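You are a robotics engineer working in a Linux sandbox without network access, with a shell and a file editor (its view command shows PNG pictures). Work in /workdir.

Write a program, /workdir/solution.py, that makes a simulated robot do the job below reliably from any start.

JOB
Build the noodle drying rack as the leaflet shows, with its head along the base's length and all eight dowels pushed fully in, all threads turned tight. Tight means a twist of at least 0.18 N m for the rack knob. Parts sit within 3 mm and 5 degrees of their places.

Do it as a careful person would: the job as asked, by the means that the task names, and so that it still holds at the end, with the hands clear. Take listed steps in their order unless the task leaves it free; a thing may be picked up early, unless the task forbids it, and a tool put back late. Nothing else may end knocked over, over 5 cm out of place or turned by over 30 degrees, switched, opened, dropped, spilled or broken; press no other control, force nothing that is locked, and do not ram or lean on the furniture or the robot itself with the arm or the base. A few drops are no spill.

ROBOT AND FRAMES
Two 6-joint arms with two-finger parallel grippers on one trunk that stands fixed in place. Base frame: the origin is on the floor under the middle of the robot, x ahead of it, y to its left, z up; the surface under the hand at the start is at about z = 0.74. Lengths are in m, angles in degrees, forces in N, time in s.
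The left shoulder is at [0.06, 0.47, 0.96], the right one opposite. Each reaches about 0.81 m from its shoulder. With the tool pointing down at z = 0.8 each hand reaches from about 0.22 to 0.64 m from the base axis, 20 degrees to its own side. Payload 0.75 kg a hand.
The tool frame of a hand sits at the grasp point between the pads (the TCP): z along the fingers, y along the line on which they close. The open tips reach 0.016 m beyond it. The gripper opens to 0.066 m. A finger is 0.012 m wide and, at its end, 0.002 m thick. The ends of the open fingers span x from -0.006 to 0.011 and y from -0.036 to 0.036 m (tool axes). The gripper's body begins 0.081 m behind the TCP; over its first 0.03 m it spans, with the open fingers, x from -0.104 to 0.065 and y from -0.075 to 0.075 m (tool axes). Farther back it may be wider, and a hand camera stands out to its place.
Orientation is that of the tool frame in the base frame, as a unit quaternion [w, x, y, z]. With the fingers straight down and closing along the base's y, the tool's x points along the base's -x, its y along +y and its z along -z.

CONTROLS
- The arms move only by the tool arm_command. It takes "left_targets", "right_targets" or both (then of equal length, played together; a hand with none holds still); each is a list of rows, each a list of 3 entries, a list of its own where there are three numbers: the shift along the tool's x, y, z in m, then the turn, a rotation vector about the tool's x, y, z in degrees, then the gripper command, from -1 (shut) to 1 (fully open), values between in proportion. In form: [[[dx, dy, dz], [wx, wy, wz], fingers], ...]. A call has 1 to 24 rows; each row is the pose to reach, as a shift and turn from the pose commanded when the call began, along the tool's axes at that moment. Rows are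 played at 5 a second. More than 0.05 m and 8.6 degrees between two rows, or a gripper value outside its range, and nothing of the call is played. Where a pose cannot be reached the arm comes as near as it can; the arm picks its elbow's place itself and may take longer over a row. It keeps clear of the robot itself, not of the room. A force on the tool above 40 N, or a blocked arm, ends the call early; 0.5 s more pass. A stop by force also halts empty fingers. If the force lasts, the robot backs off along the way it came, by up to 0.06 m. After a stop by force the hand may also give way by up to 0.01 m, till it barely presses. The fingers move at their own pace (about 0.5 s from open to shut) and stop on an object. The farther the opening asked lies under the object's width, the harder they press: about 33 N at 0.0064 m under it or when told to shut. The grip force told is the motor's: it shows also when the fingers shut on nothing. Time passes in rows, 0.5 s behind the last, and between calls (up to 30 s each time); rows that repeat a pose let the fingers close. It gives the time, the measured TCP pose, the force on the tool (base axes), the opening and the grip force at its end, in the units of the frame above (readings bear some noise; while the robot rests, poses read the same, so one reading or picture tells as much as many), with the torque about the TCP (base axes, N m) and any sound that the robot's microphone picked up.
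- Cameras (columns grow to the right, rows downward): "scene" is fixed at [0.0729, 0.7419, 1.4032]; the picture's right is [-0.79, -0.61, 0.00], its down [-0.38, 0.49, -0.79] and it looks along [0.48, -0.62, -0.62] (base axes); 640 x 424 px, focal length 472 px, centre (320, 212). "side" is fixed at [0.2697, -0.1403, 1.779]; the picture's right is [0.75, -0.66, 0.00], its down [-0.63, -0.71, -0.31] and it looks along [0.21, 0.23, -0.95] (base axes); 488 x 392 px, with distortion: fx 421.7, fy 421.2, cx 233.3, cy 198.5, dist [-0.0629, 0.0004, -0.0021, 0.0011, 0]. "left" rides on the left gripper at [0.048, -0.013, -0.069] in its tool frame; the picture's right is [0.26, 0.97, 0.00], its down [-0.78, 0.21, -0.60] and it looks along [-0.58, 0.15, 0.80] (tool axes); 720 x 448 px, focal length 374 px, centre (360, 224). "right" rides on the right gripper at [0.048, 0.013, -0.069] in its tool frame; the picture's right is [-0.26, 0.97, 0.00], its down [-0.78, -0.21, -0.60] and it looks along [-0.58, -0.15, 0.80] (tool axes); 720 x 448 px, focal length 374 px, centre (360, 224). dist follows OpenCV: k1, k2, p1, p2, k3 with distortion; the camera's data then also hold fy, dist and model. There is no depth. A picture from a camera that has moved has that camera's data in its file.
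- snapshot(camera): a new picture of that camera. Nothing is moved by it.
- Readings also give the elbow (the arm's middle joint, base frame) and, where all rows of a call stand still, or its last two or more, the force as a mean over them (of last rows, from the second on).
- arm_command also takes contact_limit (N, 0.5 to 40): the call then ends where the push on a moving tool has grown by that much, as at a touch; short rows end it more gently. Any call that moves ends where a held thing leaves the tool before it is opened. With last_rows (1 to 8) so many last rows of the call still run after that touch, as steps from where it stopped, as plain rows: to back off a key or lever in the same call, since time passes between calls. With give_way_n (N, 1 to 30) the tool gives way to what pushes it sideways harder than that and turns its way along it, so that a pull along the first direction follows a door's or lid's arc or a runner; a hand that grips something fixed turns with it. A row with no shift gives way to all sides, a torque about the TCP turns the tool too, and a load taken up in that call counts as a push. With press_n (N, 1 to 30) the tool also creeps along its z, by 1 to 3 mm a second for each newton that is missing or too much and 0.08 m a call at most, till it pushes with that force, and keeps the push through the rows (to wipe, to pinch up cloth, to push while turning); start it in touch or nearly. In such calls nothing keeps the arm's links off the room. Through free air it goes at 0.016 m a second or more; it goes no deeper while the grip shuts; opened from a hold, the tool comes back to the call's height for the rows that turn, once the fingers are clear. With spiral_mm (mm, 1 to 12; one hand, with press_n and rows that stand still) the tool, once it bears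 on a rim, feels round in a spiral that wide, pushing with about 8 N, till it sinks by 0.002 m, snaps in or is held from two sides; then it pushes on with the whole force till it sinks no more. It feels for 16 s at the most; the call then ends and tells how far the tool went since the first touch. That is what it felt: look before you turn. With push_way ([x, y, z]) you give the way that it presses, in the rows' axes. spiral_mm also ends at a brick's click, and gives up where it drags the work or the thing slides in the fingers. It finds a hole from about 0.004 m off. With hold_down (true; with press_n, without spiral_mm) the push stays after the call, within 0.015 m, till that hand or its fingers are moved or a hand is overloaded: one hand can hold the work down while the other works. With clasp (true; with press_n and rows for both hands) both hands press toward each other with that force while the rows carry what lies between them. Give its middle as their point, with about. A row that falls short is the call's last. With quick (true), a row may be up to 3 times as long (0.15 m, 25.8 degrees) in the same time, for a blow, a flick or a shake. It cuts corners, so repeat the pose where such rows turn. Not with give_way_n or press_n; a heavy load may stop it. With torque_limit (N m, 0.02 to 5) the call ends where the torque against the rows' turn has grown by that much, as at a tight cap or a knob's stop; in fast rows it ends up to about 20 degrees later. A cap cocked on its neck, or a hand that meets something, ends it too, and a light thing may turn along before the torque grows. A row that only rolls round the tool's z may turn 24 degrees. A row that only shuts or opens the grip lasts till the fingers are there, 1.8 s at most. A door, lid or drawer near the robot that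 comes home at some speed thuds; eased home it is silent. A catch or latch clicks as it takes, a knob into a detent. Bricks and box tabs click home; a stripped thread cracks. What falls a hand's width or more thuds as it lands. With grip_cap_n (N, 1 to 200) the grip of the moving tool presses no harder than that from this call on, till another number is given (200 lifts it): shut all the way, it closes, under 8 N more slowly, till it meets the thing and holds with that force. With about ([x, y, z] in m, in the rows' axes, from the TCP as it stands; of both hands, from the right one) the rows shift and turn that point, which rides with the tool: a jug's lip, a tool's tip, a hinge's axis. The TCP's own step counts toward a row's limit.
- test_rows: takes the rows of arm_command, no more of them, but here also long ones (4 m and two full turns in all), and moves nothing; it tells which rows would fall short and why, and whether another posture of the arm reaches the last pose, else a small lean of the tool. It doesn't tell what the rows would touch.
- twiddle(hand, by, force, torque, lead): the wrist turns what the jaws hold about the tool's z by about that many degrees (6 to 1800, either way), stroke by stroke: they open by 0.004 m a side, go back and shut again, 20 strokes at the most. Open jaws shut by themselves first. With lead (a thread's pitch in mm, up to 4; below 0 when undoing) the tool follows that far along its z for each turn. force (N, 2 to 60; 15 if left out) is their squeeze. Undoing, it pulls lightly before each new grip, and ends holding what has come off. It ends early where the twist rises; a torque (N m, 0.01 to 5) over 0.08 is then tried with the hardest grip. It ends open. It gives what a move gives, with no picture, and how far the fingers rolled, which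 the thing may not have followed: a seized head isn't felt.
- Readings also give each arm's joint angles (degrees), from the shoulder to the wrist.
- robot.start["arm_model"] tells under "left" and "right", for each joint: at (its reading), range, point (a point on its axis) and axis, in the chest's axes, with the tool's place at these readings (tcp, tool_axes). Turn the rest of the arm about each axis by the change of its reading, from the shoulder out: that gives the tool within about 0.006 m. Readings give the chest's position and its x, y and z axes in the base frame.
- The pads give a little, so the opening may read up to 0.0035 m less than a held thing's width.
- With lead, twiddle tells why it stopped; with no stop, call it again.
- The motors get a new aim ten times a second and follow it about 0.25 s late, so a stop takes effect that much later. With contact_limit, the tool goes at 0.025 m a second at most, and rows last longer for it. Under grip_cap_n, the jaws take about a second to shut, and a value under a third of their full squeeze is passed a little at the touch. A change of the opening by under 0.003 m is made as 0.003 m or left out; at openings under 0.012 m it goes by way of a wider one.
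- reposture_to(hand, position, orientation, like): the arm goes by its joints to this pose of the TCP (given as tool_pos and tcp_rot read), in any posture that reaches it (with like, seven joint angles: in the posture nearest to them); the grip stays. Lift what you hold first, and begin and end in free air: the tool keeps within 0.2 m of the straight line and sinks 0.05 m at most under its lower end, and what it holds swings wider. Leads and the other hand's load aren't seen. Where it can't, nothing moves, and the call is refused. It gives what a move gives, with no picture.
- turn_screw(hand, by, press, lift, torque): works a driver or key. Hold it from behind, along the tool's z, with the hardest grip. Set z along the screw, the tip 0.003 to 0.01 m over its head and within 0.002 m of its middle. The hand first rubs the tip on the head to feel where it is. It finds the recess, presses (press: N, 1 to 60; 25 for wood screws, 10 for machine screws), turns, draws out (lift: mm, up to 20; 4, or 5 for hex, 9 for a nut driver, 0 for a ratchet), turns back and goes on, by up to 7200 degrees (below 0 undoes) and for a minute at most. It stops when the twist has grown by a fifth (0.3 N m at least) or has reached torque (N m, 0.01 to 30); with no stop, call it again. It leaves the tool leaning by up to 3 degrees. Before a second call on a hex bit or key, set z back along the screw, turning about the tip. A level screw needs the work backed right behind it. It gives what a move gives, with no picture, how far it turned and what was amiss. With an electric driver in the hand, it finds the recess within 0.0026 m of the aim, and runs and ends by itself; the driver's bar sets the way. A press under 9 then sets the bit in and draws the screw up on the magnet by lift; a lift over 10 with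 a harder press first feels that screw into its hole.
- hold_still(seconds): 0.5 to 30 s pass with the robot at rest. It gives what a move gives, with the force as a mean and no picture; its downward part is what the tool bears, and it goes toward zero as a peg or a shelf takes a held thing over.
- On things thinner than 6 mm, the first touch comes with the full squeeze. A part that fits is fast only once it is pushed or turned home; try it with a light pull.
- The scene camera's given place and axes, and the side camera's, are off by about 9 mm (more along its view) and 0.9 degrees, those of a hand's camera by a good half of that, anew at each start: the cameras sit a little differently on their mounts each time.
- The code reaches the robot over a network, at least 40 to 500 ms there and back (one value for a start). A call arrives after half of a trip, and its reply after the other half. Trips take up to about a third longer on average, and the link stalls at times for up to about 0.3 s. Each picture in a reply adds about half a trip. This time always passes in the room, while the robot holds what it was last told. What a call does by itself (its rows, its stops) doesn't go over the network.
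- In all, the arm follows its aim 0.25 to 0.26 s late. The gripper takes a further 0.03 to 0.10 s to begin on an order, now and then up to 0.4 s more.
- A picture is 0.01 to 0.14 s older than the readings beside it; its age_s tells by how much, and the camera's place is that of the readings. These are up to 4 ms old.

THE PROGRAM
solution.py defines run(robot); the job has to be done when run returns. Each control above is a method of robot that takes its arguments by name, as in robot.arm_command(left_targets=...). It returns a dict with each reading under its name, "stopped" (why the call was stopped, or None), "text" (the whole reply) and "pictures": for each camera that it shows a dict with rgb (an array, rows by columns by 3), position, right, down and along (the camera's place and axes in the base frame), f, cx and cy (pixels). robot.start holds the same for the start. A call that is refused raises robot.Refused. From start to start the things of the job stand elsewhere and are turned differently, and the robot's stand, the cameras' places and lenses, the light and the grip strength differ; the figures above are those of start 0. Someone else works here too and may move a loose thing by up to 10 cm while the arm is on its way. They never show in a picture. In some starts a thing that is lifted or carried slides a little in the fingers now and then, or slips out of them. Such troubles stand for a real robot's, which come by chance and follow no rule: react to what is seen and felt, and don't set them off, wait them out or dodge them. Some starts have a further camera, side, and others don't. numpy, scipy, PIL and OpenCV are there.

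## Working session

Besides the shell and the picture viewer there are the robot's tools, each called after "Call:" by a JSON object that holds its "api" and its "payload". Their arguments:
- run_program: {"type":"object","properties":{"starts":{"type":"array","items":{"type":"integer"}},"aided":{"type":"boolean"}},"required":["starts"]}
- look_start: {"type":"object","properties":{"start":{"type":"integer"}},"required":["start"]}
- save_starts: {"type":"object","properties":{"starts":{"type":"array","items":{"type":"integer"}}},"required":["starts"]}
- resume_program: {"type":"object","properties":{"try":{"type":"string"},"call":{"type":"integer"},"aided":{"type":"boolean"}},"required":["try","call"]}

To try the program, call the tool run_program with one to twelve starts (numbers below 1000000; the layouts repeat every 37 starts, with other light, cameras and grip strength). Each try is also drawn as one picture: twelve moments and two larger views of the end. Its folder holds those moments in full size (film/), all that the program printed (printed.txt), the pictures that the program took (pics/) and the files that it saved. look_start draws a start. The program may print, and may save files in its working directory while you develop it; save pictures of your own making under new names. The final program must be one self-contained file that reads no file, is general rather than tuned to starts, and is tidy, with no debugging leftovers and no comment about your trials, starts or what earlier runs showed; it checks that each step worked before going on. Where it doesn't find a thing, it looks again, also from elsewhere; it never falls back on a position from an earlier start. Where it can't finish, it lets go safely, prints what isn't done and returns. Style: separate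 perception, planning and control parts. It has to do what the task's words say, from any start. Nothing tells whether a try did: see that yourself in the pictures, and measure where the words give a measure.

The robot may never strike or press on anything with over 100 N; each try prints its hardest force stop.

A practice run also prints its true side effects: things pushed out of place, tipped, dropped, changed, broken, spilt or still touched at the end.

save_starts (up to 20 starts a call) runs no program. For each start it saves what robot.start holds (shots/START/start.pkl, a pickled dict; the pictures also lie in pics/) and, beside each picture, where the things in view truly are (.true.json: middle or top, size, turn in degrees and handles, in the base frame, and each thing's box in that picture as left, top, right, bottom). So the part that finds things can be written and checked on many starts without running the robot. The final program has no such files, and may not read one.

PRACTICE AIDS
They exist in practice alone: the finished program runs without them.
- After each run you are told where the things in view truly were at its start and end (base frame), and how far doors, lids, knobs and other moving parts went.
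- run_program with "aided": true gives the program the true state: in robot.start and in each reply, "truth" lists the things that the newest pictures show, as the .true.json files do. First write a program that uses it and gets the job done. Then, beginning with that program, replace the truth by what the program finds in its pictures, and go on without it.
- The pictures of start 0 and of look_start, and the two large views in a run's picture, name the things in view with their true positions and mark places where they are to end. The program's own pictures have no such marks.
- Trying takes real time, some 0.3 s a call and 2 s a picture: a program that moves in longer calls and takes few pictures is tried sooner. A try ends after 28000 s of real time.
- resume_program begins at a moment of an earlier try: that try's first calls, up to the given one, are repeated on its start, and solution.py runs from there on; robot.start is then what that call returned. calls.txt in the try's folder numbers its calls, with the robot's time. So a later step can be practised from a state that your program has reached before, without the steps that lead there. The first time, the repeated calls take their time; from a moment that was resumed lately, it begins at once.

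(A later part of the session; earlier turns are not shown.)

```bash
cd /workdir/dev; sed -n 331,600p src/e_planning.py
```

```text
    rows, columns = linear_sum_assignment(costs)
    return costs[rows, columns].sum(), dowels[columns[0]]


def plan_turn(world, thing, seat):
    """The turn in its seat that suits the arm best for a thing as it is held."""
    arm, tools = thing.holder, seat.place() @ seat.alike @ inv(thing.local)
    clearance = Clearance(arm, world, GRIPS[thing.shape].opening, False, True)
    cost = rate(arm, np.array([tools, backed(tools, 0.05), shifted(tools, -seat.hover * seat.way)]),
                clearance, 0.0, 0.006).sum(0)
    if thing.shape is DOWEL:
        cost += (np.abs(tools[:, 2, 1]) / 0.3) ** 2
    if cost.min() == np.inf or arm.side not in seat.sides:
        raise NoPlan(f'the {thing.name} cannot be fitted as it is held')
    return seat.alike[cost.argmin()]


def gaps(shape, poses, things):
    """How far a shape at each pose (rows) stays from each thing (columns)."""
    low, high = np.min(shape.boxes, (0, 1)), np.max(shape.boxes, (0, 1))
    out = np.full((len(poses), len(things)), np.inf)
    for j, thing in enumerate(things):
        balls = thing.shape.balls()
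        centres = apply(thing.T, balls[:, :3])
        low_lying = centres[:, 2] < TABLE_Z + 0.06
        if low_lying.any():
            local = apply(inv(poses), centres[low_lying])[..., :2]
            beyond = np.maximum(np.maximum(low[:2] - local, local - high[:2]), 0)
            out[:, j] = (norm(beyond) - balls[low_lying, 3]).min(1)
    return out


def upright_turns(grip):
    return grip.alike[grip.alike[:, 2, 2] > 0.999]


def rate_spots(world, thing, spots, seat, reserved=()):
    """Those of some poses on the table that are free for a thing, each with a cost for the lack of
    room and for taking the thing on to its seat. `reserved` stand for space to be kept free."""
    grip = GRIPS[thing.shape]
    room = gaps(thing.shape, spots, world.imagined([thing], reserved).things).min(1)
    usable = (room > 0.02) & (world.overhang(thing.shape, spots) < -0.01)
    spots, cost = spots[usable], np.maximum(0.06 - room[usable], 0) / 0.02
    if seat:
        cost += np.min([(hold_costs(arm, grip, spots[:, None] @ upright_turns(grip), LIFT).min(1)
                         + grip.costs + seating_costs(arm, seat)).min(1) for arm in world.arms], 0)
    return spots, cost


def plan_spot(world, thing, seat=None, reserved=()):
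    """A grasp on a thing and a free spot for it on the table, from which it can be taken to its
    seat. A thing that is held keeps its hold; a light one may be taken by a rough hold."""
    shape = thing.shape
    grips = ROUGH_GRIPS if shape is not HEAD and least_pick_cost(world, thing) == np.inf else GRIPS
    grip, upright = grips[shape], upright_turns(grips[shape])
    x, y, yaw = grid(np.arange(0.3, 0.62, 0.025), np.arange(-0.48, 0.49, 0.03),
                     {KNOB: [0], POST: np.arange(0, 360, 30)}.get(shape, np.arange(0, 180, 30)))
    spots, onward = rate_spots(world, thing, level(x, y, TABLE_Z + MIDDLE_HEIGHT[shape], yaw), seat, reserved)
    onward += norm(spots[:, :2, 3] - thing.T[:2, 3])
    options = []
    for arm in [thing.holder] if thing.holder else world.arms:
        if thing.holder:
            picking, holds = np.zeros((1, 1)), inv(thing.local)[None]
            placing = rate(arm, spots[:, None, None] @ upright[:, None] @ holds)
        else:
            picking, holds = pick_costs(arm, thing, world, grips), grip.holds
            placing = hold_costs(arm, grip, spots[:, None] @ upright, LIFT)
        cost = onward[:, None, None] + placing + picking.min(0)
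        for i, k, j in zip(*np.unravel_index(np.argsort(cost, None)[:200], cost.shape)):
            options.append((Grasp(cost[i, k, j], arm, thing, grip, grip.alike[picking[:, j].argmin()], holds[j]),
                            spots[i] @ upright[k]))
    clearances = {arm: Clearance(arm, world.imagined([thing]), grip.opening, False, True) for arm in world.arms}
    for grasp, spot in sorted(options, key=lambda option: option[0].cost):
        tools = np.array([spot @ grasp.hold, backed(spot @ grasp.hold, STAND_OFF)])
        if np.isfinite(grasp.cost + rate(grasp.arm, tools, clearances[grasp.arm], 0.001).sum()):
            return grasp, spot
    raise NoPlan(f'the {thing.name} cannot be taken to a free spot')


def over_knob(arm, head, tilt=0.0):
    """The tool pointing down round the knob, its tips just clear of the head, its roll at zero."""
    tips = apply(head, 0.021 * EZ)
    return backed(pose(hand_axes(bearing(tips - arm.kin.shoulder), tilt), tips), 0.016)


def before_knob(arm, head):
    return backed(over_knob(arm, head, 12), 0.045)


def twisting_cost(arm, head, margin=0.0):
    tool = over_knob(arm, head)
    return rate(arm, shifted(tool, margin * unit(tool[..., :3, 3] - arm.kin.shoulder)))


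BACKING_OPENING = 0.026
BACKING_TILTS, BACKING_LEANS = grid((38, 31), (0, -10, 10))


def backing_poses(seat):
    """Tool poses that set the fingertips on the head on either side of the hole opposite a seat."""
    R = hand_axes(0, BACKING_TILTS, BACKING_LEANS)
    opposite = seat.place() @ pose(spin(2, 180), (DOWEL_HALF - HOLE_DEPTH + 2 * HEAD_HALF_WIDTH, 0, 0))
    return opposite[..., None, :, :] @ pose(R, -R @ (-0.004, 0, 0.016))


def plan_backing(world, arm, seat):
    """Which of the backing poses suits the arm best."""
    poses = shifted(backing_poses(seat), 0.004 * seat.way)
    clearance = Clearance(arm, world, BACKING_OPENING)
    cost = rate(arm, np.array([poses, backed(poses, 0.04)]), clearance, -0.002, 0.003).sum(0)
    cost += np.abs(BACKING_LEANS) / 30 + (38 - BACKING_TILTS) / 20
    if cost.min() == np.inf:
        raise NoPlan(f'the {arm.side} hand cannot hold the head against the push')
    return cost.argmin()


def station_costs(world, stations):
    """How hard it is for the arms to build the rest of the rack with the base at each pose."""
    head = Thing(HEAD, stations @ POST_ON_BASE @ HEAD_ON_POST)
    cost = 1.5 * np.min([twisting_cost(arm, head.T, 0.008) for arm in world.arms], 0)
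    for part in world.loose(HEAD):
        cost += np.min([(hold_costs(arm, GRIPS[HEAD], head.T[:, None] @ HALF_TURNS, 0.06 * EZ).min(1)
                         + np.minimum(pick_costs(arm, part, world).min(0), 3)).min(1) for arm in world.arms], 0)
    for (face, arm), along in product(zip((1, -1), world.arms), HOLES_ALONG_HEAD[::3]):
        seat = dowel_seat(head, face, along)
        tools = np.array([seat.place(), seat.place(seat.hover + 0.03)]) @ GRIPS[DOWEL].holds[0]
        cost += 0.3 * rate(arm, tools).sum(0) + 0.5 * rate(world.other(arm), backing_poses(seat)).min(1)
    return cost


def finished_rack(base):
    head = Thing(HEAD, base @ POST_ON_BASE @ HEAD_ON_POST)
    return [Thing(BASE, base), Thing(POST, base @ POST_ON_BASE), head] + [
        Thing(DOWEL, dowel_seat(head, face, along).place()) for face, along in product((1, -1), HOLES_ALONG_HEAD)]


def slides(start, goal):
    """Ways for a thing over the table: it turns all along, late or early."""
    s = np.linspace(0, 1, 17)
    shift, turn = goal[:3, 3] - start[:3, 3], wrap(yaw_of(goal) - yaw_of(start), 180)
    for whole in [turn] + [turn - 180 * np.sign(turn)] * bool(abs(turn) > 60):
        for moved, turned in ((s, s), (1 - (1 - s) ** 2, s ** 2), (1 - (1 - s) ** 4, s ** 4), (s ** 2, 1 - (1 - s) ** 2)):
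            yield level(*(start[:3, 3] + np.outer(moved, shift)).T, yaw_of(start) + whole * turned)


def plan_slide(world, handle, grip, way):
    """The grasp on a handle that takes it farthest along a way, and that part of the way."""
    best = np.inf, None, 0
    for arm in world.arms:
        tools = way[:, None, None] @ grip.alike[:, None] @ grip.holds
        around = Clearance(arm, world.imagined(world.group(handle)), grip.opening, False, True)
        along = rate(arm, tools, around, 0.008, 0.02)
        along[1:][np.abs(np.diff(arm.kin.inverse(tools), axis=0)).max(-1) > 40] = np.inf
        cost = (hold_costs(arm, grip, handle.T @ grip.alike, 0 * EZ, world) + grip.costs + np.maximum.accumulate(along)
                + 0.3 * rate(arm, backed(tools, 0.06)) + 12 * np.linspace(1, 0, len(way))[:, None, None])
        cost[:-1] += 1
        k, i, j = np.unravel_index(cost.argmin(), cost.shape)
        if cost[k, i, j] < best[0] and k > 0:
            best = cost[k, i, j], Grasp(cost[k, i, j], arm, handle, grip, grip.alike[i], grip.holds[j]), k
    return best[1], way[:best[2] + 1]


def plan_base_slide(world, way):
    return plan_slide(world, world.one(POST), POST_AS_HANDLE, way @ POST_ON_BASE)


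def plan_pull(world, thing, seat):
    """For a thing that no hand can lift where it lies: a rough grasp, and a way over the table to
    where one can."""
    around, steps = world.imagined([thing]), np.arange(-0.18, 0.181, 0.02)
    x, y, yaw = grid(thing.T[0, 3] + steps, thing.T[1, 3] + steps, yaw_of(thing.T) + np.arange(-60, 61, 15))
    goals, cost = rate_spots(world, thing, level(x, y, thing.T[2, 3], yaw), seat)
    cost += norm(difference(goals, thing.T) / np.repeat((0.06, 30), 3))
    allowed = np.minimum(gaps(thing.shape, thing.T[None], around.things)[0] - 0.002, 0.006)
    for goal in goals[np.argsort(cost)[:150]]:
        ways = [way for way in slides(thing.T, goal) if (gaps(thing.shape, way, around.things) > allowed).all()]
        there = Thing(thing.shape, goal)
        if ways and least_pick_cost(around.imagined(extra=[there]), there) < np.inf:
            grasp, way = plan_slide(world, thing, ROUGH_GRIPS[thing.shape], ways[0])
            if len(way) == len(ways[0]):
                return grasp, way
    raise NoPlan(f'no hand can get at the {thing.name}')


def relay_cost(world, head, station, margin):
    """With the base within a margin of a pose: the cost of passing the head from one arm to the
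    other by a free spot, if no arm can both take it and fit it."""
    base, post = finished_rack(station)[:2]
    then, seat = world.imagined(world.fitted, [base, post]), head_seat(post)
    with suppress(NoPlan):
        plan_grasp(then, head, seat)
        return 0
    with suppress(NoPlan):
        grasp, _ = plan_spot(then, head, seat, [Thing(BASE, shifted(station, margin * n)) for n in ring(EZ, 4)])
        return min(0.2 * grasp.cost, 10)
    return 20


def plan_station(world, reluctance):
    """A way for the base to a pose where the arms can finish the rack, and the parts that lie in
    that way. The way is None if a move would not gain more than the reluctance."""
    base = world.one(BASE)
    x, y, yaw = grid(np.arange(0.35, 0.5, 0.01), np.arange(-0.14, 0.141, 0.014), np.arange(-45, 46, 9))
    here = level(*base.T[:3, 3], yaw_of(base.T))
    stations = np.concatenate([here[None], level(x, y, here[2, 3], yaw)])
    movable, fixed = world.loose(HEAD, KNOB), world.loose(DOWEL, REST, LEAFLET)
    allowed = np.minimum(gaps(BASE, here[None], fixed)[0] - 0.004, 0.012)
    over_edge = world.overhang(BASE, here[None])[0]
    reached = np.array([least_pick_cost(world, part) < np.inf for part in movable])
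    margins, tolls = np.where(reached, 0.022, 0.0), np.where(reached, 0.6, 3.0)

    def crowding(poses):
        room = gaps(BASE, poses, fixed)
        blocked = (room < allowed).any(1) | (world.overhang(BASE, poses) > max(over_edge + 0.004, 0.012))
        return np.where(blocked, np.inf, np.maximum(0.03 - room.min(1), 0) / 0.02)

    def hindering(poses):
        return gaps(BASE, poses, movable) < margins

    costs = station_costs(world, stations) + crowding(stations)
    costs[0] += 200 * max(over_edge - 0.012, 0)
    costs[1:] += reluctance + np.abs(wrap(yaw - yaw_of(here), 180)) / 90
    costs[1:][world.overhang(BASE, stations[1:]) > -0.005] = np.inf
    bound = costs + np.r_[0, hindering(stations[1:]) @ tolls]
    best = np.inf, None, []
    for i in np.argsort(bound)[:40]:
        if bound[i] >= best[0] - 0.2:
            break
        built = world.imagined(world.fitted + movable, finished_rack(stations[i]))
        nearest = sorted(world.loose(DOWEL), key=lambda dowel: norm(dowel.T[:3, 3] - stations[i, :3, 3]))[:2]
        cost = costs[i] + sum(0.3 * min(15, least_pick_cost(built, dowel)) for dowel in nearest)
        for part, stays in zip(movable, reached & ~(hindering(stations[i:i + 1])[0] & (i > 0))):
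            if part.shape is HEAD and stays and cost < best[0]:
                cost += relay_cost(world, part, stations[i], 0.015 * (i > 0))
        if i == 0:
            best = min(best, (cost, None, []), key=lambda option: option[0])
            continue
        for way in sorted(slides(here, stations[i]), key=lambda way: crowding(way).max())[:2]:
            hits = hindering(way[1:]).any(0)
            in_the_way = [part for part, hit in zip(movable, hits) if hit]
            total = cost + 0.5 * crowding(way).max() + hits @ tolls
            grasp = total < best[0] and plan_base_slide(world.imagined(in_the_way), way)[0]
            if grasp and total + 0.2 * grasp.cost < best[0]:
                best = total + 0.2 * grasp.cost, way, in_the_way
    if best[0] == np.inf:
        raise NoPlan('there is no place for the base where the arms can finish the rack')
    return best[1:]
```

```bash
cd /workdir/dev; cat src/f_control.py
```

```text
# ================================================================================ control

class Stopped(Trouble):
    """The robot ended a move early."""


class Link:
    """Passes calls to the robot and keeps its latest readings."""

    def __init__(self, robot):
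        self.robot, self.readings = robot, robot.start

    def call(self, name, **arguments):
        try:
            reply = getattr(self.robot, name)(**arguments)
        except self.robot.Refused as refusal:
            raise Trouble(f'the robot refused {name}: {refusal}') from refusal
        if 'left_tool_pos' in reply:
            self.readings = reply
        return reply


class Arm:
    """One arm. Joint angles and poses are the calibrated ones, unless they are called motor
    angles or aims."""
    STIFFNESS = np.array([2.55, 4.0, 5.5, 1.45, 2.7, 0.165])

    def __init__(self, link, side):
        self.link, self.side = link, side
        self.kin = Kinematics(link.robot.start, side)
        self.offsets, self.mount = np.zeros(6), CAMERA_MOUNT[side]
        self.opening, self.aim, self.trim = FULL_GAP, None, np.zeros(6)

    def reading(self, name):
        return self.link.readings[f'{self.side}_{name}']

    def motors(self):
        told = np.array(self.reading('joint angles'))[Kinematics.USED]
        w, x, y, z = self.reading('tcp_rot')
        fine = self.kin.inverse(pose(Rotation.from_quat([x, y, z, w]).as_matrix(), self.reading('tool_pos')), told)
        return fine if np.abs(fine - told).max() < 1 else told

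    def joints(self):
        return self.motors() + self.offsets

    def tool(self):
        return self.kin.forward(self.joints())

    def gap(self):
        return self.reading('finger_gap')

    def hand(self):
        return [(hand_shape(self.gap()), self.tool())]

    def grips(self, width):
        return width - 0.0065 < self.gap() < width + 0.003

    def picture(self):
        return self.link.call('snapshot', camera=self.side)['pictures'][self.side]

    def solve(self, T, near=None):
        q = self.kin.inverse(T, self.joints() if near is None else near)
        if self.kin.room(q - self.offsets) < -2:
            raise NoPlan(f'the {self.side} arm cannot reach a pose that it needs')
        return q

    def aim_for(self, q, way=0, force=np.zeros(3)):
        """The aim that brings the soft joints to q against sag and friction, moving each the
        given way (-1 to 1), with the TCP exerting a force."""
        overhang = self.kin.overhang(q)
        sag = np.array([0, -0.13 - 1.52 * overhang, -0.34, 0, 0, 0]) + self.trim
        friction = np.array([0.155, 0.48 + 0.76 * overhang, 0.38, 0.18, 0.17, 0.14])
        torques = np.degrees(self.kin.jacobian(q)[:, :3] @ force)
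        return q - self.offsets + sag + way * friction + torques / self.STIFFNESS

    def go_by_joints(self, aim):
        T = self.kin.forward(aim)
        x, y, z, w = Rotation.from_matrix(T[:3, :3]).as_quat().tolist()
        self.link.call('reposture_to', hand=self.side, position=T[:3, 3].tolist(), orientation=[w, x, y, z],
                       like=np.insert(aim, 2, 0).tolist())
        self.aim = aim

    def anchor(self):
        """Rows count from the commanded pose, which no reading tells: this sets it."""
        self.go_by_joints(self.aim_for(self.joints()))

    def spaced(self, aims):
        """The aims, with more between them where a row would be too long. A stretched arm goes
        slowly, as its motors would take a quick start for a blow."""
        out, last = [], self.aim
        for aim in aims:
            pace = np.clip((min(last[2], aim[2]) - 15) / 50, 0.4, 1)
            for count in range(1, 200):
                steps = np.linspace(last, aim, count + 1)
                d = difference(self.kin.forward(steps[1:]), self.kin.forward(steps[:-1]))
                only_roll = np.abs(aim - last)[:5].max() < 1e-6
                step = np.abs(aim - last).max() / count
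                if step < 22 if only_roll else max(
                        norm(d[:, :3]).max() / 0.042, norm(d[:, 3:]).max() / 8, step / 12) < pace:
                    break
            out += list(steps[1:])
            last = aim
        return out

    def rows(self, aims):
        steps = inv(self.kin.forward(self.aim)) @ self.kin.forward(aims)
        fingers = float(np.clip(2 * self.opening / FULL_GAP - 1, -1, 1))
        return [[D[:3, 3].tolist(), rotvec(D[:3, :3]).tolist(), fingers] for D in steps]

    def send(self, aims, **options):
        aims = self.spaced(aims)
        for i in range(0, len(aims), 24):
            command({self: aims[i:i + 24]}, **options)

    def follow(self, path, in_touch=False, pause=0, force=np.zeros(3)):
        """Moves through joint angles, then eases the aim so that the joints rest at the last.
        In free air, what the joints fall short trims later aims."""
        before = last = self.joints()
        way, aims = np.zeros(6), []
        for q in path:
            moved = np.abs(q - last) > 0.03
            way, last = np.where(moved, np.sign(q - last), way), np.where(moved, q, last)
            aims += [self.aim_for(q, way, force)] * (1 + pause)
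        self.send(aims + [aims[-1]] * (3 - pause) + [self.aim_for(path[-1], 0.3 * way, force)])
        short = path[-1] - self.joints()
        if not in_touch and np.abs(short).max() < 2.5:
            gain = 0.4 + 0.03 * min(np.abs(path[-1] - before).max(), 10)
            self.trim = np.clip(self.trim + gain * np.clip(short, -0.8, 0.8) * np.abs(way), -1.5, 1.5)

    def travel(self, route):
        """Follows corner postures through free air. Rows can stick where the wrist is nearly
        straight, so such a stretch is made by the joints."""
        done = 0
        for i, steps in enumerate(np.linspace([self.joints(), *route[:-1]], route, 60, axis=1)):
            stretch = steps[np.abs(steps[:, 4]) < 8]
            if len(stretch):
                self.follow([*route[done:i], stretch[0]], pause=2)
                with suppress(Trouble):
                    self.go_by_joints(self.aim_for(stretch[-1]))
                done = i
        self.follow(route[done:], pause=2)

    def straight(self, T, step=0.02):
        """Joint angles along the straight way to a pose."""
        q, here = self.joints(), self.tool()
        d = difference(T, here)
        count = int(max(norm(d[:3]) / step, norm(d[3:]) / min(6, 300 * step))) + 1
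        path = []
        for i in range(count):
            q = self.solve(nudged(here, d * (i + 1) / count), q)
            path.append(q)
        return path

    def glide(self, T, step=0.02, in_touch=False):
        self.follow(self.straight(T, step), in_touch)

    def short_of(self, T):
        return T[:3, 3] - self.tool()[:3, 3]

    def settle(self, T, tolerance=0.0006, step=0.01, loose=np.zeros(3)):
        """Goes to a pose and corrects till it is there; along `loose` it may be further off."""
        for attempt in range(9):
            d = difference(T, self.tool())
            miss = d[:3] - 0.7 * (d[:3] @ loose) * loose
            if max(norm(miss), norm(d[3:]) / 1000) < tolerance * (1 + 0.08 * attempt):
                return
            self.glide(T, step)
        if norm(self.short_of(T)) > 0.003 + tolerance:
            raise Trouble(f'the {self.side} hand does not get to its place')

    def relax(self):
        """Stops pressing on whatever the hand touches."""
        aim = self.aim_for(self.joints())
        self.send([(self.aim + aim) / 2, aim, aim])

    def set_opening(self, opening):
        self.opening = opening
        self.send([self.aim] * 3)

    def rolled(self):
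        """The last joint's angle, counted clockwise as seen along the fingers."""
        return self.kin.sense * self.motors()[5]

    def roll(self, angle, pace=20, **options):
        """Turns the last joint alone to such an angle, by `pace` degrees a row."""
        goal = np.r_[self.aim[:5], self.kin.sense * angle]
        count = int(abs(goal[5] - self.aim[5]) / pace) + 1
        self.send([*np.linspace(self.aim, goal, count + 1)[1:], goal, goal], **options)

    def twist(self):
        """The torque that resists a clockwise roll."""
        return -self.tool()[:3, 2] @ self.reading('ft_torque')


def command(aims, **options):
    """Plays lists of aims, one for each arm given."""
    link = next(iter(aims)).link
    reply = link.call('arm_command', **{f'{arm.side}_targets': arm.rows(aims[arm]) for arm in aims}, **options)
    for arm in aims:
        arm.aim = aims[arm][-1]
    astray = 'out of reach' in reply['text'] or any(np.abs(arm.motors() - arm.aim).max() > 20 for arm in aims)
    if reply['stopped'] or astray:
        for arm in aims:
            arm.anchor()
        if reply['stopped']:
            raise Stopped(f"a move was stopped: {reply['stopped']}")
        raise Trouble('an arm did not follow its rows')


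def drag(arm, tools):
    """Takes something that rubs on the table through tool poses. The hand presses it down a
    little and makes up for the lag as it goes."""
    path, lag = [arm.joints()], np.zeros(6)
    for tool in tools[1:]:
        path.append(arm.solve(tool, path[-1]))
    for stretch in np.array_split(path[1:], len(path) // 5 + 1) + [np.array(path[-1:])]:
        arm.follow(stretch + lag, in_touch=True, pause=1, force=-3 * EZ)
        lag = np.clip(lag + 0.7 * (stretch[-1] - arm.joints()), -2.5, 2.5)


def wiggle(arm, radius):
    """Presses down lightly and circles, so that a part that has caught on a rim slides in."""
    here = arm.tool()
    circles = [nudged(here, np.r_[radius * spin(2, angle)[:, 0], 0, 0, 600 * radius * np.sin(np.radians(angle / 2))])
               for angle in range(0, 721, 60)]
    arm.follow([arm.solve(T) for T in (*circles, here)], in_touch=True, force=-6 * EZ)


def press_between(pusher, backer, way, travel, entry):
    """One hand pushes along `way` by about `travel`, till it meets a firm stop, while the other
    holds against it. The force rises in small steps, equal on both sides, and each hand is steered
    to stay on its line. Over the `entry` part of the travel the force stays so low that the
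    fingers cannot slide."""
    arms, signs = (pusher, backer), (1, -1)
    starts = [arm.tool() for arm in arms]
    steering, force, balance, closed = np.zeros((2, 6)), 0.0, 0.0, 0.0

    def aims(share):
        goals = [arm.solve(T) for arm, T in zip(arms, (shifted(starts[0], closed * way), starts[1]))]
        ahead = np.clip(20 * (pusher.solve(shifted(pusher.tool(), 0.002 * way)) - pusher.joints()), -1, 1)
        return [arm.aim_for(q, share * ahead * (sign > 0), share * (sign * force - balance) * way) + share * steer
                for arm, q, sign, steer in zip(arms, goals, signs, steering)]

    for _ in range(40):
        shorts = np.array([difference(start, arm.tool()) for arm, start in zip(arms, starts)])
        along = shorts[:, :3] @ way
        gained, closed = along[1] - along[0] - closed, along[1] - along[0]
        most = 9 if closed < entry else 18 if closed < travel - 0.003 else 12
        if gained < 0.0015 and force >= most or closed > travel + 0.006:
            break
        if gained < 0.0015:
            force += 3
        balance -= 200 * (along[1] + gained / 2)
        shorts[:, :3] -= np.outer(along, way)
        steering += [0.5 * np.linalg.lstsq(arm.kin.jacobian(arm.joints()).T, short, 1e-6)[0]
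                     for arm, short in zip(arms, shorts)]
        steering = np.clip(steering, -1.5, 1.5)
        command({arm: [(arm.aim + aim) / 2, aim, aim] for arm, aim in zip(arms, aims(1))})
    command(dict(zip(arms, zip(*[aims(share) for share in (0.8, 0.6, 0.4, 0.2, 0, 0)]))))


def regrip(arm, q, opening, angle):
    """Opens the fingers, rolls the hand to an angle and grips again at the posture q, pressing
    down a little so that a thread takes."""
    def bear_down(force):
        arm.send([np.r_[arm.aim_for(q, 0, -force * EZ)[:5], arm.aim[5]]] * 3)

    bear_down(0)
    arm.set_opening(opening)
    arm.roll(angle)
    arm.trim[:5] += 0.3 * (q - arm.joints())[:5]
    bear_down(0)
    arm.set_opening(0)
    bear_down(5)


def unscrew(arm, q, opening):
    """Turns what lies between the fingers anticlockwise by three strokes."""
    for _ in range(3):
        regrip(arm, q, opening, 140)
        arm.roll(-150, 10)


def screw_down(arm, q, opening):
    """Turns what lies between the fingers clockwise, stroke by stroke, till it begins to resist."""
    for _ in range(10):
        regrip(arm, q, opening, -150)
        try:
            arm.roll(140, 6.5, torque_limit=0.17)
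        except Stopped:
            return
    raise Trouble('the thread does not take')


def screw_tight(arm, q, opening):
    """Turns it on in small steps till the twist is well above what is asked, the wrist's own
    friction taken off. The pads may first slide off the knob's lobes into its hollows."""
    for start in (-12, -27, 3):
        regrip(arm, q, opening, start)
        while arm.rolled() < start + 55 and arm.grips(GRIPS[KNOB].width + 0.002):
            asked = arm.rolled() + 3.5
            arm.roll(asked)
            if arm.twist() > 2 * TIGHT_TWIST or asked - arm.rolled() > 3:
                return arm.roll(arm.rolled())
    raise Trouble('the knob does not get tight')
```

```bash
cd /workdir/dev; cat src/g_job.py
```

```text
# ================================================================================ the job

class Job:
    """The steps of the leaflet. Each can be taken up again after a trouble."""
    MIDDLE = np.array([0.5, 0.0, TABLE_Z + 0.02])
    SIDE_PLACES = ((0.37, 0.2), (0.38, 0.38), (0.57, 0.36), (0.58, 0.2))

    def __init__(self, robot):
        link = Link(robot)
        self.arms = [Arm(link, side) for side in ('left', 'right')]
        self.cameras = {arm: Camera(arm) for arm in self.arms}
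        self.world = World(self.arms)
        self.overviews = {arm: [] for arm in self.arms}
        self.doubted = []

    # ---------------------------------------------------------------- getting about

    def travel(self, arm, goal):
        self.check_holds()
        if not self.world.held(arm):
            arm.opening = FULL_GAP
        clearance = Clearance(arm, self.world, max(arm.opening, arm.gap()))
        arm.travel(plan_route(arm, clearance, goal))

    def go(self, arm, tool):
        self.travel(arm, arm.solve(tool, np.zeros(6)))

    def park(self, arm):
        if np.abs(arm.joints() - park_posture(arm)).max() > 6:
            self.travel(arm, park_posture(arm))

    def park_all(self):
        for arm in sorted(self.arms, key=lambda arm: -arm.tool()[2, 3]):
            self.park(arm)

    def check_holds(self):
        for arm in self.arms:
            thing = self.world.held(arm)
            if thing and not arm.grips(GRIPS[thing.shape].width):
                self.world.lose(thing)
                raise Trouble(f'the {thing.name} slipped out of the {arm.side} hand')

    # ---------------------------------------------------------------- looking

    def look_over(self, arm, centre, count):
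        """Views of a point of the table from postures that have not been used yet."""
        self.park(self.world.other(arm))
        views = []
        for q in plan_overviews(arm, self.world, np.array(centre), count, self.overviews[arm]):
            self.overviews[arm].append(q)
            self.travel(arm, q)
            views.append(self.cameras[arm].view())
        return views

    def look_to_the_side(self, arm):
        side = np.sign(arm.kin.shoulder[1])
        return [view for x, y in self.SIDE_PLACES for view in self.look_over(arm, (x, side * y, TABLE_Z), 1)]

    def find_base(self):
        for arm in self.arms * 3:
            for view in self.look_over(arm, self.MIDDLE, 1):
                for _, T in likely_poses([view], BASE, count=1, least=0.55):
                    return T
        raise Trouble('the base is not to be seen')

    def survey(self):
        """Calibrates the arms and their cameras on the base, and finds all the things."""
        world = self.world
        world.things, world.fitted, world.lost = [], [], []
        for arm in self.arms:
            arm.anchor()
        self.park_all()
        centre, central, views = self.find_base()[:3, 3], [], []
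        for arm in self.arms:
            central += self.look_over(arm, centre, 6)
            views += self.look_to_the_side(arm)
        views += central
        rough = [found for view in central for found in likely_poses([view], BASE, count=1)]
        for _, T in sorted(rough, key=lambda found: -found[0])[:3]:
            base = Thing(BASE, T)
            calibrate_on(world, central, [base], 0.02, 3)
            if calibrate_on(world, central, [base], 0.003, 0.5):
                break
        else:
            raise Trouble('the pictures of the base do not agree')
        for view in views:
            view.relocate()
        world.place(BASE, base.T)
        world.fitted.append(world.one(BASE))
        find_missing(world, views)
        calibrate_on(world, views, world.all(BASE, HEAD, POST), 0.002, 0.3)
        world.front = table_front(views, world.scenery())

    def find_all(self):
        """Looks for what is missing: first where it was last, then all over the table."""
        world = self.world
        free = [arm for arm in self.arms if not world.held(arm)]
        for wide in (False, False, True, True):
            views = []
            for place in {tuple(thing.T[:2, 3].round(1)) for thing in world.lost}:
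                arm = min(free, key=lambda arm: norm(arm.kin.shoulder[:2] - place))
                views += self.look_over(arm, (*place, TABLE_Z), 3)
            for arm in free if wide and world.keep_out() else ():
                views += self.look_over(arm, self.MIDDLE, 2) + self.look_to_the_side(arm)
            if views:
                find_missing(world, views)
        if world.keep_out():
            raise Trouble('not to be seen: ' + ', '.join(shape.name for shape in world.COUNTS if world.missing(shape)))

    def watch(self, arm, centre, subjects, across, count=1):
        """Close views of things around a point, each from a direction across those before."""
        views = []
        for _ in range(count):
            q, sight = plan_close_view(arm, self.world, centre, subjects, across)
            self.travel(arm, q)
            views.append(self.cameras[arm].view())
            across = [*across, sight]
        return views

    def locate(self, views, things, hands=()):
        """Updates things from close views. The first must show, or it counts as lost."""
        bodies = measure(self.world, views, things, hands)
        if not bodies[0].confirmed():
            self.world.lose(things[0])
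            raise Trouble(f'the {things[0].name} is not where it was')
        for thing, body in list(zip(things, bodies))[::-1]:
            if body.confirmed():
                self.world.move(thing, body.T)
        return bodies

    # ---------------------------------------------------------------- taking and putting down

    def close_on(self, grasp):
        arm, thing = grasp.arm, grasp.thing
        self.park(self.world.other(arm))
        self.go(arm, backed(thing.T @ grasp.turn @ grasp.hold, STAND_OFF))
        for _ in range(3):
            self.locate([self.cameras[arm].view()], self.world.company(thing))
            tool = thing.T @ grasp.turn @ grasp.hold
            if norm(arm.short_of(backed(tool, STAND_OFF))) < 0.008:
                break
            arm.glide(backed(tool, STAND_OFF))
        try:
            self.pinch(arm, tool, grasp.grip, thing)
        except Trouble:
            self.world.lose(thing)
            raise

    def pinch(self, arm, tool, grip, thing):
        """Moves the opened fingers in, to a tool pose, and shuts them on a thing."""
        try:
            arm.opening = grip.opening
            arm.settle(backed(tool, 0.03), 0.0012, loose=tool[:3, 2])
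            self.check_unmoved(arm, thing)
            arm.settle(tool, 0.001, 0.006)
            self.check_unmoved(arm, thing)
            arm.set_opening(0)
            if not arm.grips(grip.width):
                raise Trouble(f'the fingers did not close on the {thing.name}')
        except Trouble:
            self.withdraw(arm, grip.opening)
            raise

    def check_unmoved(self, arm, thing):
        """A loose thing may be moved while the hand comes. These views are poor, so they raise
        a doubt about each thing only once."""
        if thing in self.world.loose(thing.shape) and thing not in self.doubted:
            if not measure(self.world, [self.cameras[arm].view()], [thing])[0].unmoved():
                self.doubted.append(thing)
                raise Trouble(f'the {thing.name} seems to have been moved')

    def take(self, grasp):
        self.close_on(grasp)
        grasp.thing.holder, grasp.thing.local = grasp.arm, inv(grasp.hold)
        grasp.arm.glide(shifted(grasp.arm.tool(), LIFT), 0.012)
        self.check_holds()

    def withdraw(self, arm, opening):
        arm.relax()
        arm.set_opening(opening)
        self.draw_back(arm)

    @staticmethod
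    def draw_back(arm):
        for distance in (0.06, 0.04, 0.02):
            with suppress(NoPlan):
                return arm.glide(backed(arm.tool(), distance), 0.012)

    def let_go(self, thing):
        arm = thing.holder
        thing.hand_over(None)
        self.withdraw(arm, GRIPS[thing.shape].opening)

    def set_aside(self, thing, seat=None, reserved=()):
        """Puts a thing on a free spot of the table from which it can be taken to its seat."""
        grasp, spot = plan_spot(self.world, thing, seat, reserved)
        arm = grasp.arm
        if not thing.holder:
            self.take(grasp)
        self.park(self.world.other(arm))
        self.go(arm, shifted(spot, LIFT) @ inv(thing.local))
        arm.settle(shifted(spot, 0.012 * EZ) @ inv(thing.local), 0.002)
        arm.glide(shifted(spot, -0.003 * EZ) @ inv(thing.local), 0.003, in_touch=True)
        self.check_holds()
        self.let_go(thing)
        thing.T = levelled(thing.T, MIDDLE_HEIGHT[thing.shape])

    def slide(self, thing, grasp, way):
        """Moves a thing over the table by taking the part that is grasped along a way."""
        world, arm, height = self.world, grasp.arm, MIDDLE_HEIGHT[thing.shape]
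        self.close_on(grasp)
        hold, tools = inv(thing.T) @ arm.tool(), way @ grasp.turn @ grasp.hold
        with suppress(Trouble):
            drag(arm, shifted(tools, (arm.tool()[2, 3] - tools[0, 2, 3]) * EZ))
        world.move(thing, levelled(arm.tool() @ inv(hold), height))
        self.withdraw(arm, FULL_GAP)
        self.park(arm)
        views, parts = self.look_over(arm, thing.T[:3, 3], 2), world.company(thing)
        world.move(thing, search(views, thing.shape, thing.T, lying_doubt(0.012, 6), world.scenery(parts)))
        self.locate(views, parts)
        world.move(thing, levelled(thing.T, height))

    def fetch(self, part, seat):
        """Gets a part into a hand so that it can be fitted."""
        if part.shape is HEAD and not part.holder and least_pick_cost(self.world, part) == np.inf:
            self.slide(part, *plan_pull(self.world, part, seat))
        try:
            grasp = plan_turn(self.world, part, seat) if part.holder else plan_grasp(self.world, part, seat)
        except NoPlan:
            self.set_aside(part, seat)
            grasp = plan_grasp(self.world, part, seat)
        if not part.holder:
            self.take(grasp)

    # ---------------------------------------------------------------- fitting

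    def present(self, part, seat, looks):
        """Holds a part before its seat and measures both."""
        world, arm = self.world, part.holder
        part.local = part.local @ inv(plan_turn(world, part, seat))
        self.go(arm, seat.place(seat.hover) @ inv(part.local))
        end = seat.leading_end(seat.hover)
        across = [seat.way] + [unit(end - apply(arm.tool(), arm.mount[:3, 3]))] * (looks == 1)
        views = self.watch(world.other(arm), end + 0.015 * seat.way, [part, seat.parent], across, looks)
        views.insert(0, self.cameras[arm].view())
        self.check_holds()
        body = self.locate(views, [seat.parent, part], arm.hand())[1]
        if not body.confirmed():
            if part in self.doubted:
                self.set_aside(part, seat)
                world.lose(part)
            self.doubted.append(part)
            raise Trouble(f'the {part.name} is not seen well in the hand')

    def line_up(self, part, seat):
        part.holder.settle(seat.aim(seat.hover) @ inv(part.local), 0.002)
        part.holder.settle(seat.aim(seat.depth + 0.004) @ inv(part.local), step=0.005, loose=seat.way)

    def advance(self, part, seat, short, wiggles=()):
        """Moves a part in till it is so far short of home, and wiggles it where it catches."""
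        part.holder.glide(seat.aim(short) @ inv(part.local), 0.003, in_touch=True)
        for radius in wiggles:
            self.check_holds()
            if seat.offset(part.T)[0] > max(short, 0) + 0.0025:
                wiggle(part.holder, radius)
        self.check_holds()

    def back_out(self, part, seat):
        seat.misses += 1
        part.holder.glide(seat.place(seat.hover) @ inv(part.local), 0.004, in_touch=True)

    def inspect(self, seat, part, views):
        """How far the part is short of home and off its way, by the pictures."""
        parent, body = measure(self.world, views, [seat.parent, part])
        if parent.confirmed():
            self.world.move(seat.parent, parent.T)
        if not body.confirmed():
            return None
        part.T = body.T
        return seat.offset(part.T)

    def fit_part(self, seat):
        """Fits the post, the head or the knob, which all slide into place."""
        part = self.world.one(seat.shape)
        self.fetch(part, seat)
        arm = part.holder
        self.present(part, seat, 2)
        slack = max(0.003, seat.depth / 4)
        try:
            self.line_up(part, seat)
            for short, enough in ((seat.depth - 0.007, seat.depth - 0.004), (-0.003, slack)):
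                self.advance(part, seat, short, (0.002, 0.004, 0.006))
                if seat.offset(part.T)[0] > enough:
                    raise Trouble(f'the {part.name} did not go in')
        except Trouble:
            if part.holder:
                self.back_out(part, seat)
            raise
        self.let_go(part)
        offset = self.inspect(seat, part, [self.cameras[arm].view() for arm in (self.world.other(arm), arm)])
        if offset is None:
            self.world.lose(part)
        if offset is None or offset[0] > slack or offset[1] > 0.007:
            raise Trouble(f'the {part.name} is not in its place')
        part.T = seat.place()
        self.world.fitted.append(part)

    def bring_within_reach(self):
        """Slides the base, by its post, to where the arms can do the rest."""
        world, base = self.world, self.world.one(BASE)
        for slides_made in range(6):
            base.T = nearest_turn(base.T, HALF_TURNS, np.eye(4))
            world.one(POST).T = base.T @ POST_ON_BASE
            way, in_the_way = plan_station(world, 1.5 + 0.7 * slides_made)
            if way is None:
                return
            head = Thing(HEAD, way[-1] @ POST_ON_BASE @ HEAD_ON_POST)
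            seats = {HEAD: head_seat(Thing(POST, way[-1] @ POST_ON_BASE)), KNOB: knob_seat(head)}
            for part in in_the_way:
                with suppress(NoPlan):
                    self.set_aside(part, seats[part.shape], [Thing(BASE, T) for T in way[::2]])
            grasp, way = plan_base_slide(world, way)
            if not grasp:
                raise NoPlan('no hand can slide the base')
            self.slide(base, grasp, way)
        raise Trouble('the base does not get to its place')

    def twist_knob(self, twist, off_axis=0.0):
        """Lets a hand twist the knob, with the pads so far to the side of its axis."""
        head, knob, opening = self.world.one(HEAD), self.world.one(KNOB), GRIPS[KNOB].opening
        arm = min(self.arms, key=lambda arm: twisting_cost(arm, head.T))
        self.park(self.world.other(arm))
        self.go(arm, before_knob(arm, head.T))
        self.locate([self.cameras[arm].view()], [head, knob])
        tool = over_knob(arm, head.T) @ pose(p=-off_axis * EX)
        arm.opening = opening
        try:
            arm.settle(backed(over_knob(arm, head.T, 8), 0.03), 0.0015)
            arm.settle(tool, 0.0008, 0.006)
            twist(arm, arm.solve(tool), opening - 0.005)
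        finally:
            arm.relax()
            arm.set_opening(opening)
            arm.roll(0)
            arm.glide(before_knob(arm, head.T), 0.008)
        return arm

    def tighten_knob(self, seat):
        """Screws the knob down, then tight. If it resists before it is down, it has jammed and is undone."""
        world, knob = self.world, self.world.one(KNOB)
        arm = self.twist_knob(screw_down)
        knob.T = seat.place(-THREAD_TRAVEL / 2)
        views = self.watch(world.other(arm), seat.leading_end(), [knob, seat.parent], [seat.way] * 2)
        offset = self.inspect(seat, knob, [*views, self.cameras[arm].view()])
        if offset is None:
            raise Trouble('the knob is not seen well')
        if offset[0] > 0.002 - THREAD_TRAVEL:
            self.twist_knob(unscrew)
            raise Trouble('the knob jammed on its thread')
        knob.T = seat.place(-THREAD_TRAVEL)
        self.twist_knob(screw_tight, PAD_MIDDLE)

    @contextmanager
    def backed_up(self, backer, seat):
        """Keeps a hand's fingertips against the head, opposite a seat."""
        choice = plan_backing(self.world, backer, seat)
        self.go(backer, shifted(backed(backing_poses(seat)[choice], 0.04), 0.02 * seat.way))
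        head, = measure(self.world, [self.cameras[backer].view()], [seat.parent], self.world.other(backer).hand())
        if not head.confirmed():
            raise Trouble(f'the {backer.side} hand does not see the head')
        tool = head.T @ inv(seat.parent.T) @ backing_poses(seat)[choice]
        backer.opening = BACKING_OPENING
        try:
            backer.settle(shifted(tool, 0.007 * seat.way), 0.002)
            backer.settle(tool, 0.001, 0.003)
            yield
        finally:
            backer.glide(shifted(backer.tool(), 0.015 * seat.way + 0.04 * EZ), 0.01)

    def push_in(self, dowel, seat):
        """Pushes a dowel home, with the other hand holding against it. The hand lets go only if
        it gets there; if not, it draws the dowel back."""
        arm, backer = dowel.holder, self.world.other(dowel.holder)
        backing = backer.tool()

        def short():
            return seat.offset(dowel.T)[0] - backer.short_of(backing) @ seat.way

        try:
            if short() > seat.depth:
                self.line_up(dowel, seat)
                self.advance(dowel, seat, seat.depth - 0.005)
            for _ in range(4):
                before = short()
                press_between(arm, backer, seat.way, before, before - seat.depth + 0.007)
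                if not 0.005 < short() < before - 0.002:
                    break
            if short() > 0.005:
                raise Trouble('the dowel did not go into its hole')
        except Trouble:
            if dowel.holder:
                self.back_out(dowel, seat)
            raise
        dowel.hand_over(None)
        dowel.T, seat.part = seat.place(), dowel
        self.world.fitted.append(dowel)
        arm.set_opening(GRIPS[DOWEL].opening)

    def push_again(self, arm, seat):
        """Takes hold of the dowel that sticks in a seat and pushes it further."""
        dowel, grip = seat.part, GRIPS[DOWEL]
        self.go(arm, backed(dowel.T @ grip.holds[0], 0.04))
        with self.backed_up(self.world.other(arm), seat):
            self.pinch(arm, dowel.T @ grip.holds[0], grip, dowel)
            self.world.fitted.remove(dowel)
            seat.part = None
            dowel.hand_over(arm)
            self.push_in(dowel, seat)
        self.draw_back(arm)

    def check_dowel(self, arm, seat):
        """Tells whether the dowel that sticks in a seat is fully in. It takes two views that
        agree to say that it is not."""
        world, dowel, across, shorts = self.world, seat.part, [seat.way] * 3, []
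        self.park(world.other(arm))
        for _ in range(5):
            views = self.watch(arm, seat.place(0.025)[:3, 3], [dowel, seat.parent], across)
            across.append(unit(dowel.T[:3, 3] - views[0].T[:3, 3]))
            self.locate(views, [seat.parent])
            short = stand_out(world, views, seat)
            if short is None:
                continue
            if short < 0.0012 or any(abs(short - earlier) < 0.002 for earlier in shorts):
                dowel.T = seat.place(max(short, 0))
                return short < 0.0012
            shorts.append(short)
        if shorts:
            raise Trouble("the dowel's end is not seen well")
        seat.part = None
        world.fitted.remove(dowel)
        world.lose(dowel)
        raise Trouble('the dowel does not stick in its hole')

    def fit_dowel(self, seat, later_seats):
        world = self.world
        arm = next(arm for arm in self.arms if arm.side in seat.sides)
        if not seat.part:
            held = [dowel for dowel in world.all(DOWEL) if dowel.holder]
            dowel = held[0] if held else plan_dowels(world, [seat, *later_seats])[1]
            self.fetch(dowel, seat)
            self.present(dowel, seat, 1)
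            with self.backed_up(world.other(arm), seat):
                self.push_in(dowel, seat)
            self.draw_back(arm)
        if not self.check_dowel(arm, seat):
            self.push_again(arm, seat)
            if not self.check_dowel(arm, seat):
                raise Trouble('the dowel is not fully in')

    # ---------------------------------------------------------------- the order of work

    def steps(self):
        world = self.world
        yield 'looking over the table', self.survey
        yield 'finding all parts', self.find_all
        seat = post_seat(world.one(BASE))
        yield 'the post into the base', lambda: self.fit_part(seat)
        yield 'the base within reach', self.bring_within_reach
        seat = head_seat(world.one(POST))
        yield 'the head onto the post', lambda: self.fit_part(seat)
        seat = knob_seat(world.one(HEAD))
        yield 'the knob onto the stud', lambda: self.fit_part(seat)
        yield 'the knob tight', lambda: self.tighten_knob(seat)
        orders = [[dowel_seat(world.one(HEAD), face, along) for face, along in product(faces, HOLES_ALONG_HEAD)]
                  for faces in ((1, -1), (-1, 1))]
        seats = min(orders, key=lambda seats: plan_dowels(world, seats)[0])
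        while seats:
            seat = seats.pop(0)
            yield seat.name, lambda: self.fit_dowel(seat, seats)
        yield 'the hands clear', self.park_all

    def give_up(self):
        """Puts down what the hands hold and takes them out of the way."""
        for arm in self.arms * 2:
            with suppress(Trouble):
                self.check_holds()
                if self.world.held(arm):
                    self.set_aside(self.world.held(arm))
                self.park(arm)

    def run(self):
        for name, step in self.steps():
            for _ in range(7):
                with suppress(Trouble):
                    self.check_holds()
                try:
                    if self.world.lost:
                        self.find_all()
                    step()
                    break
                except Trouble as trouble:
                    print(f'{name}: {trouble}')
            else:
                self.give_up()
                print(f'Not done: {name} and all that follows it.')
                return
        print('The rack is built.')


def run(robot):
    Job(robot).run()
```

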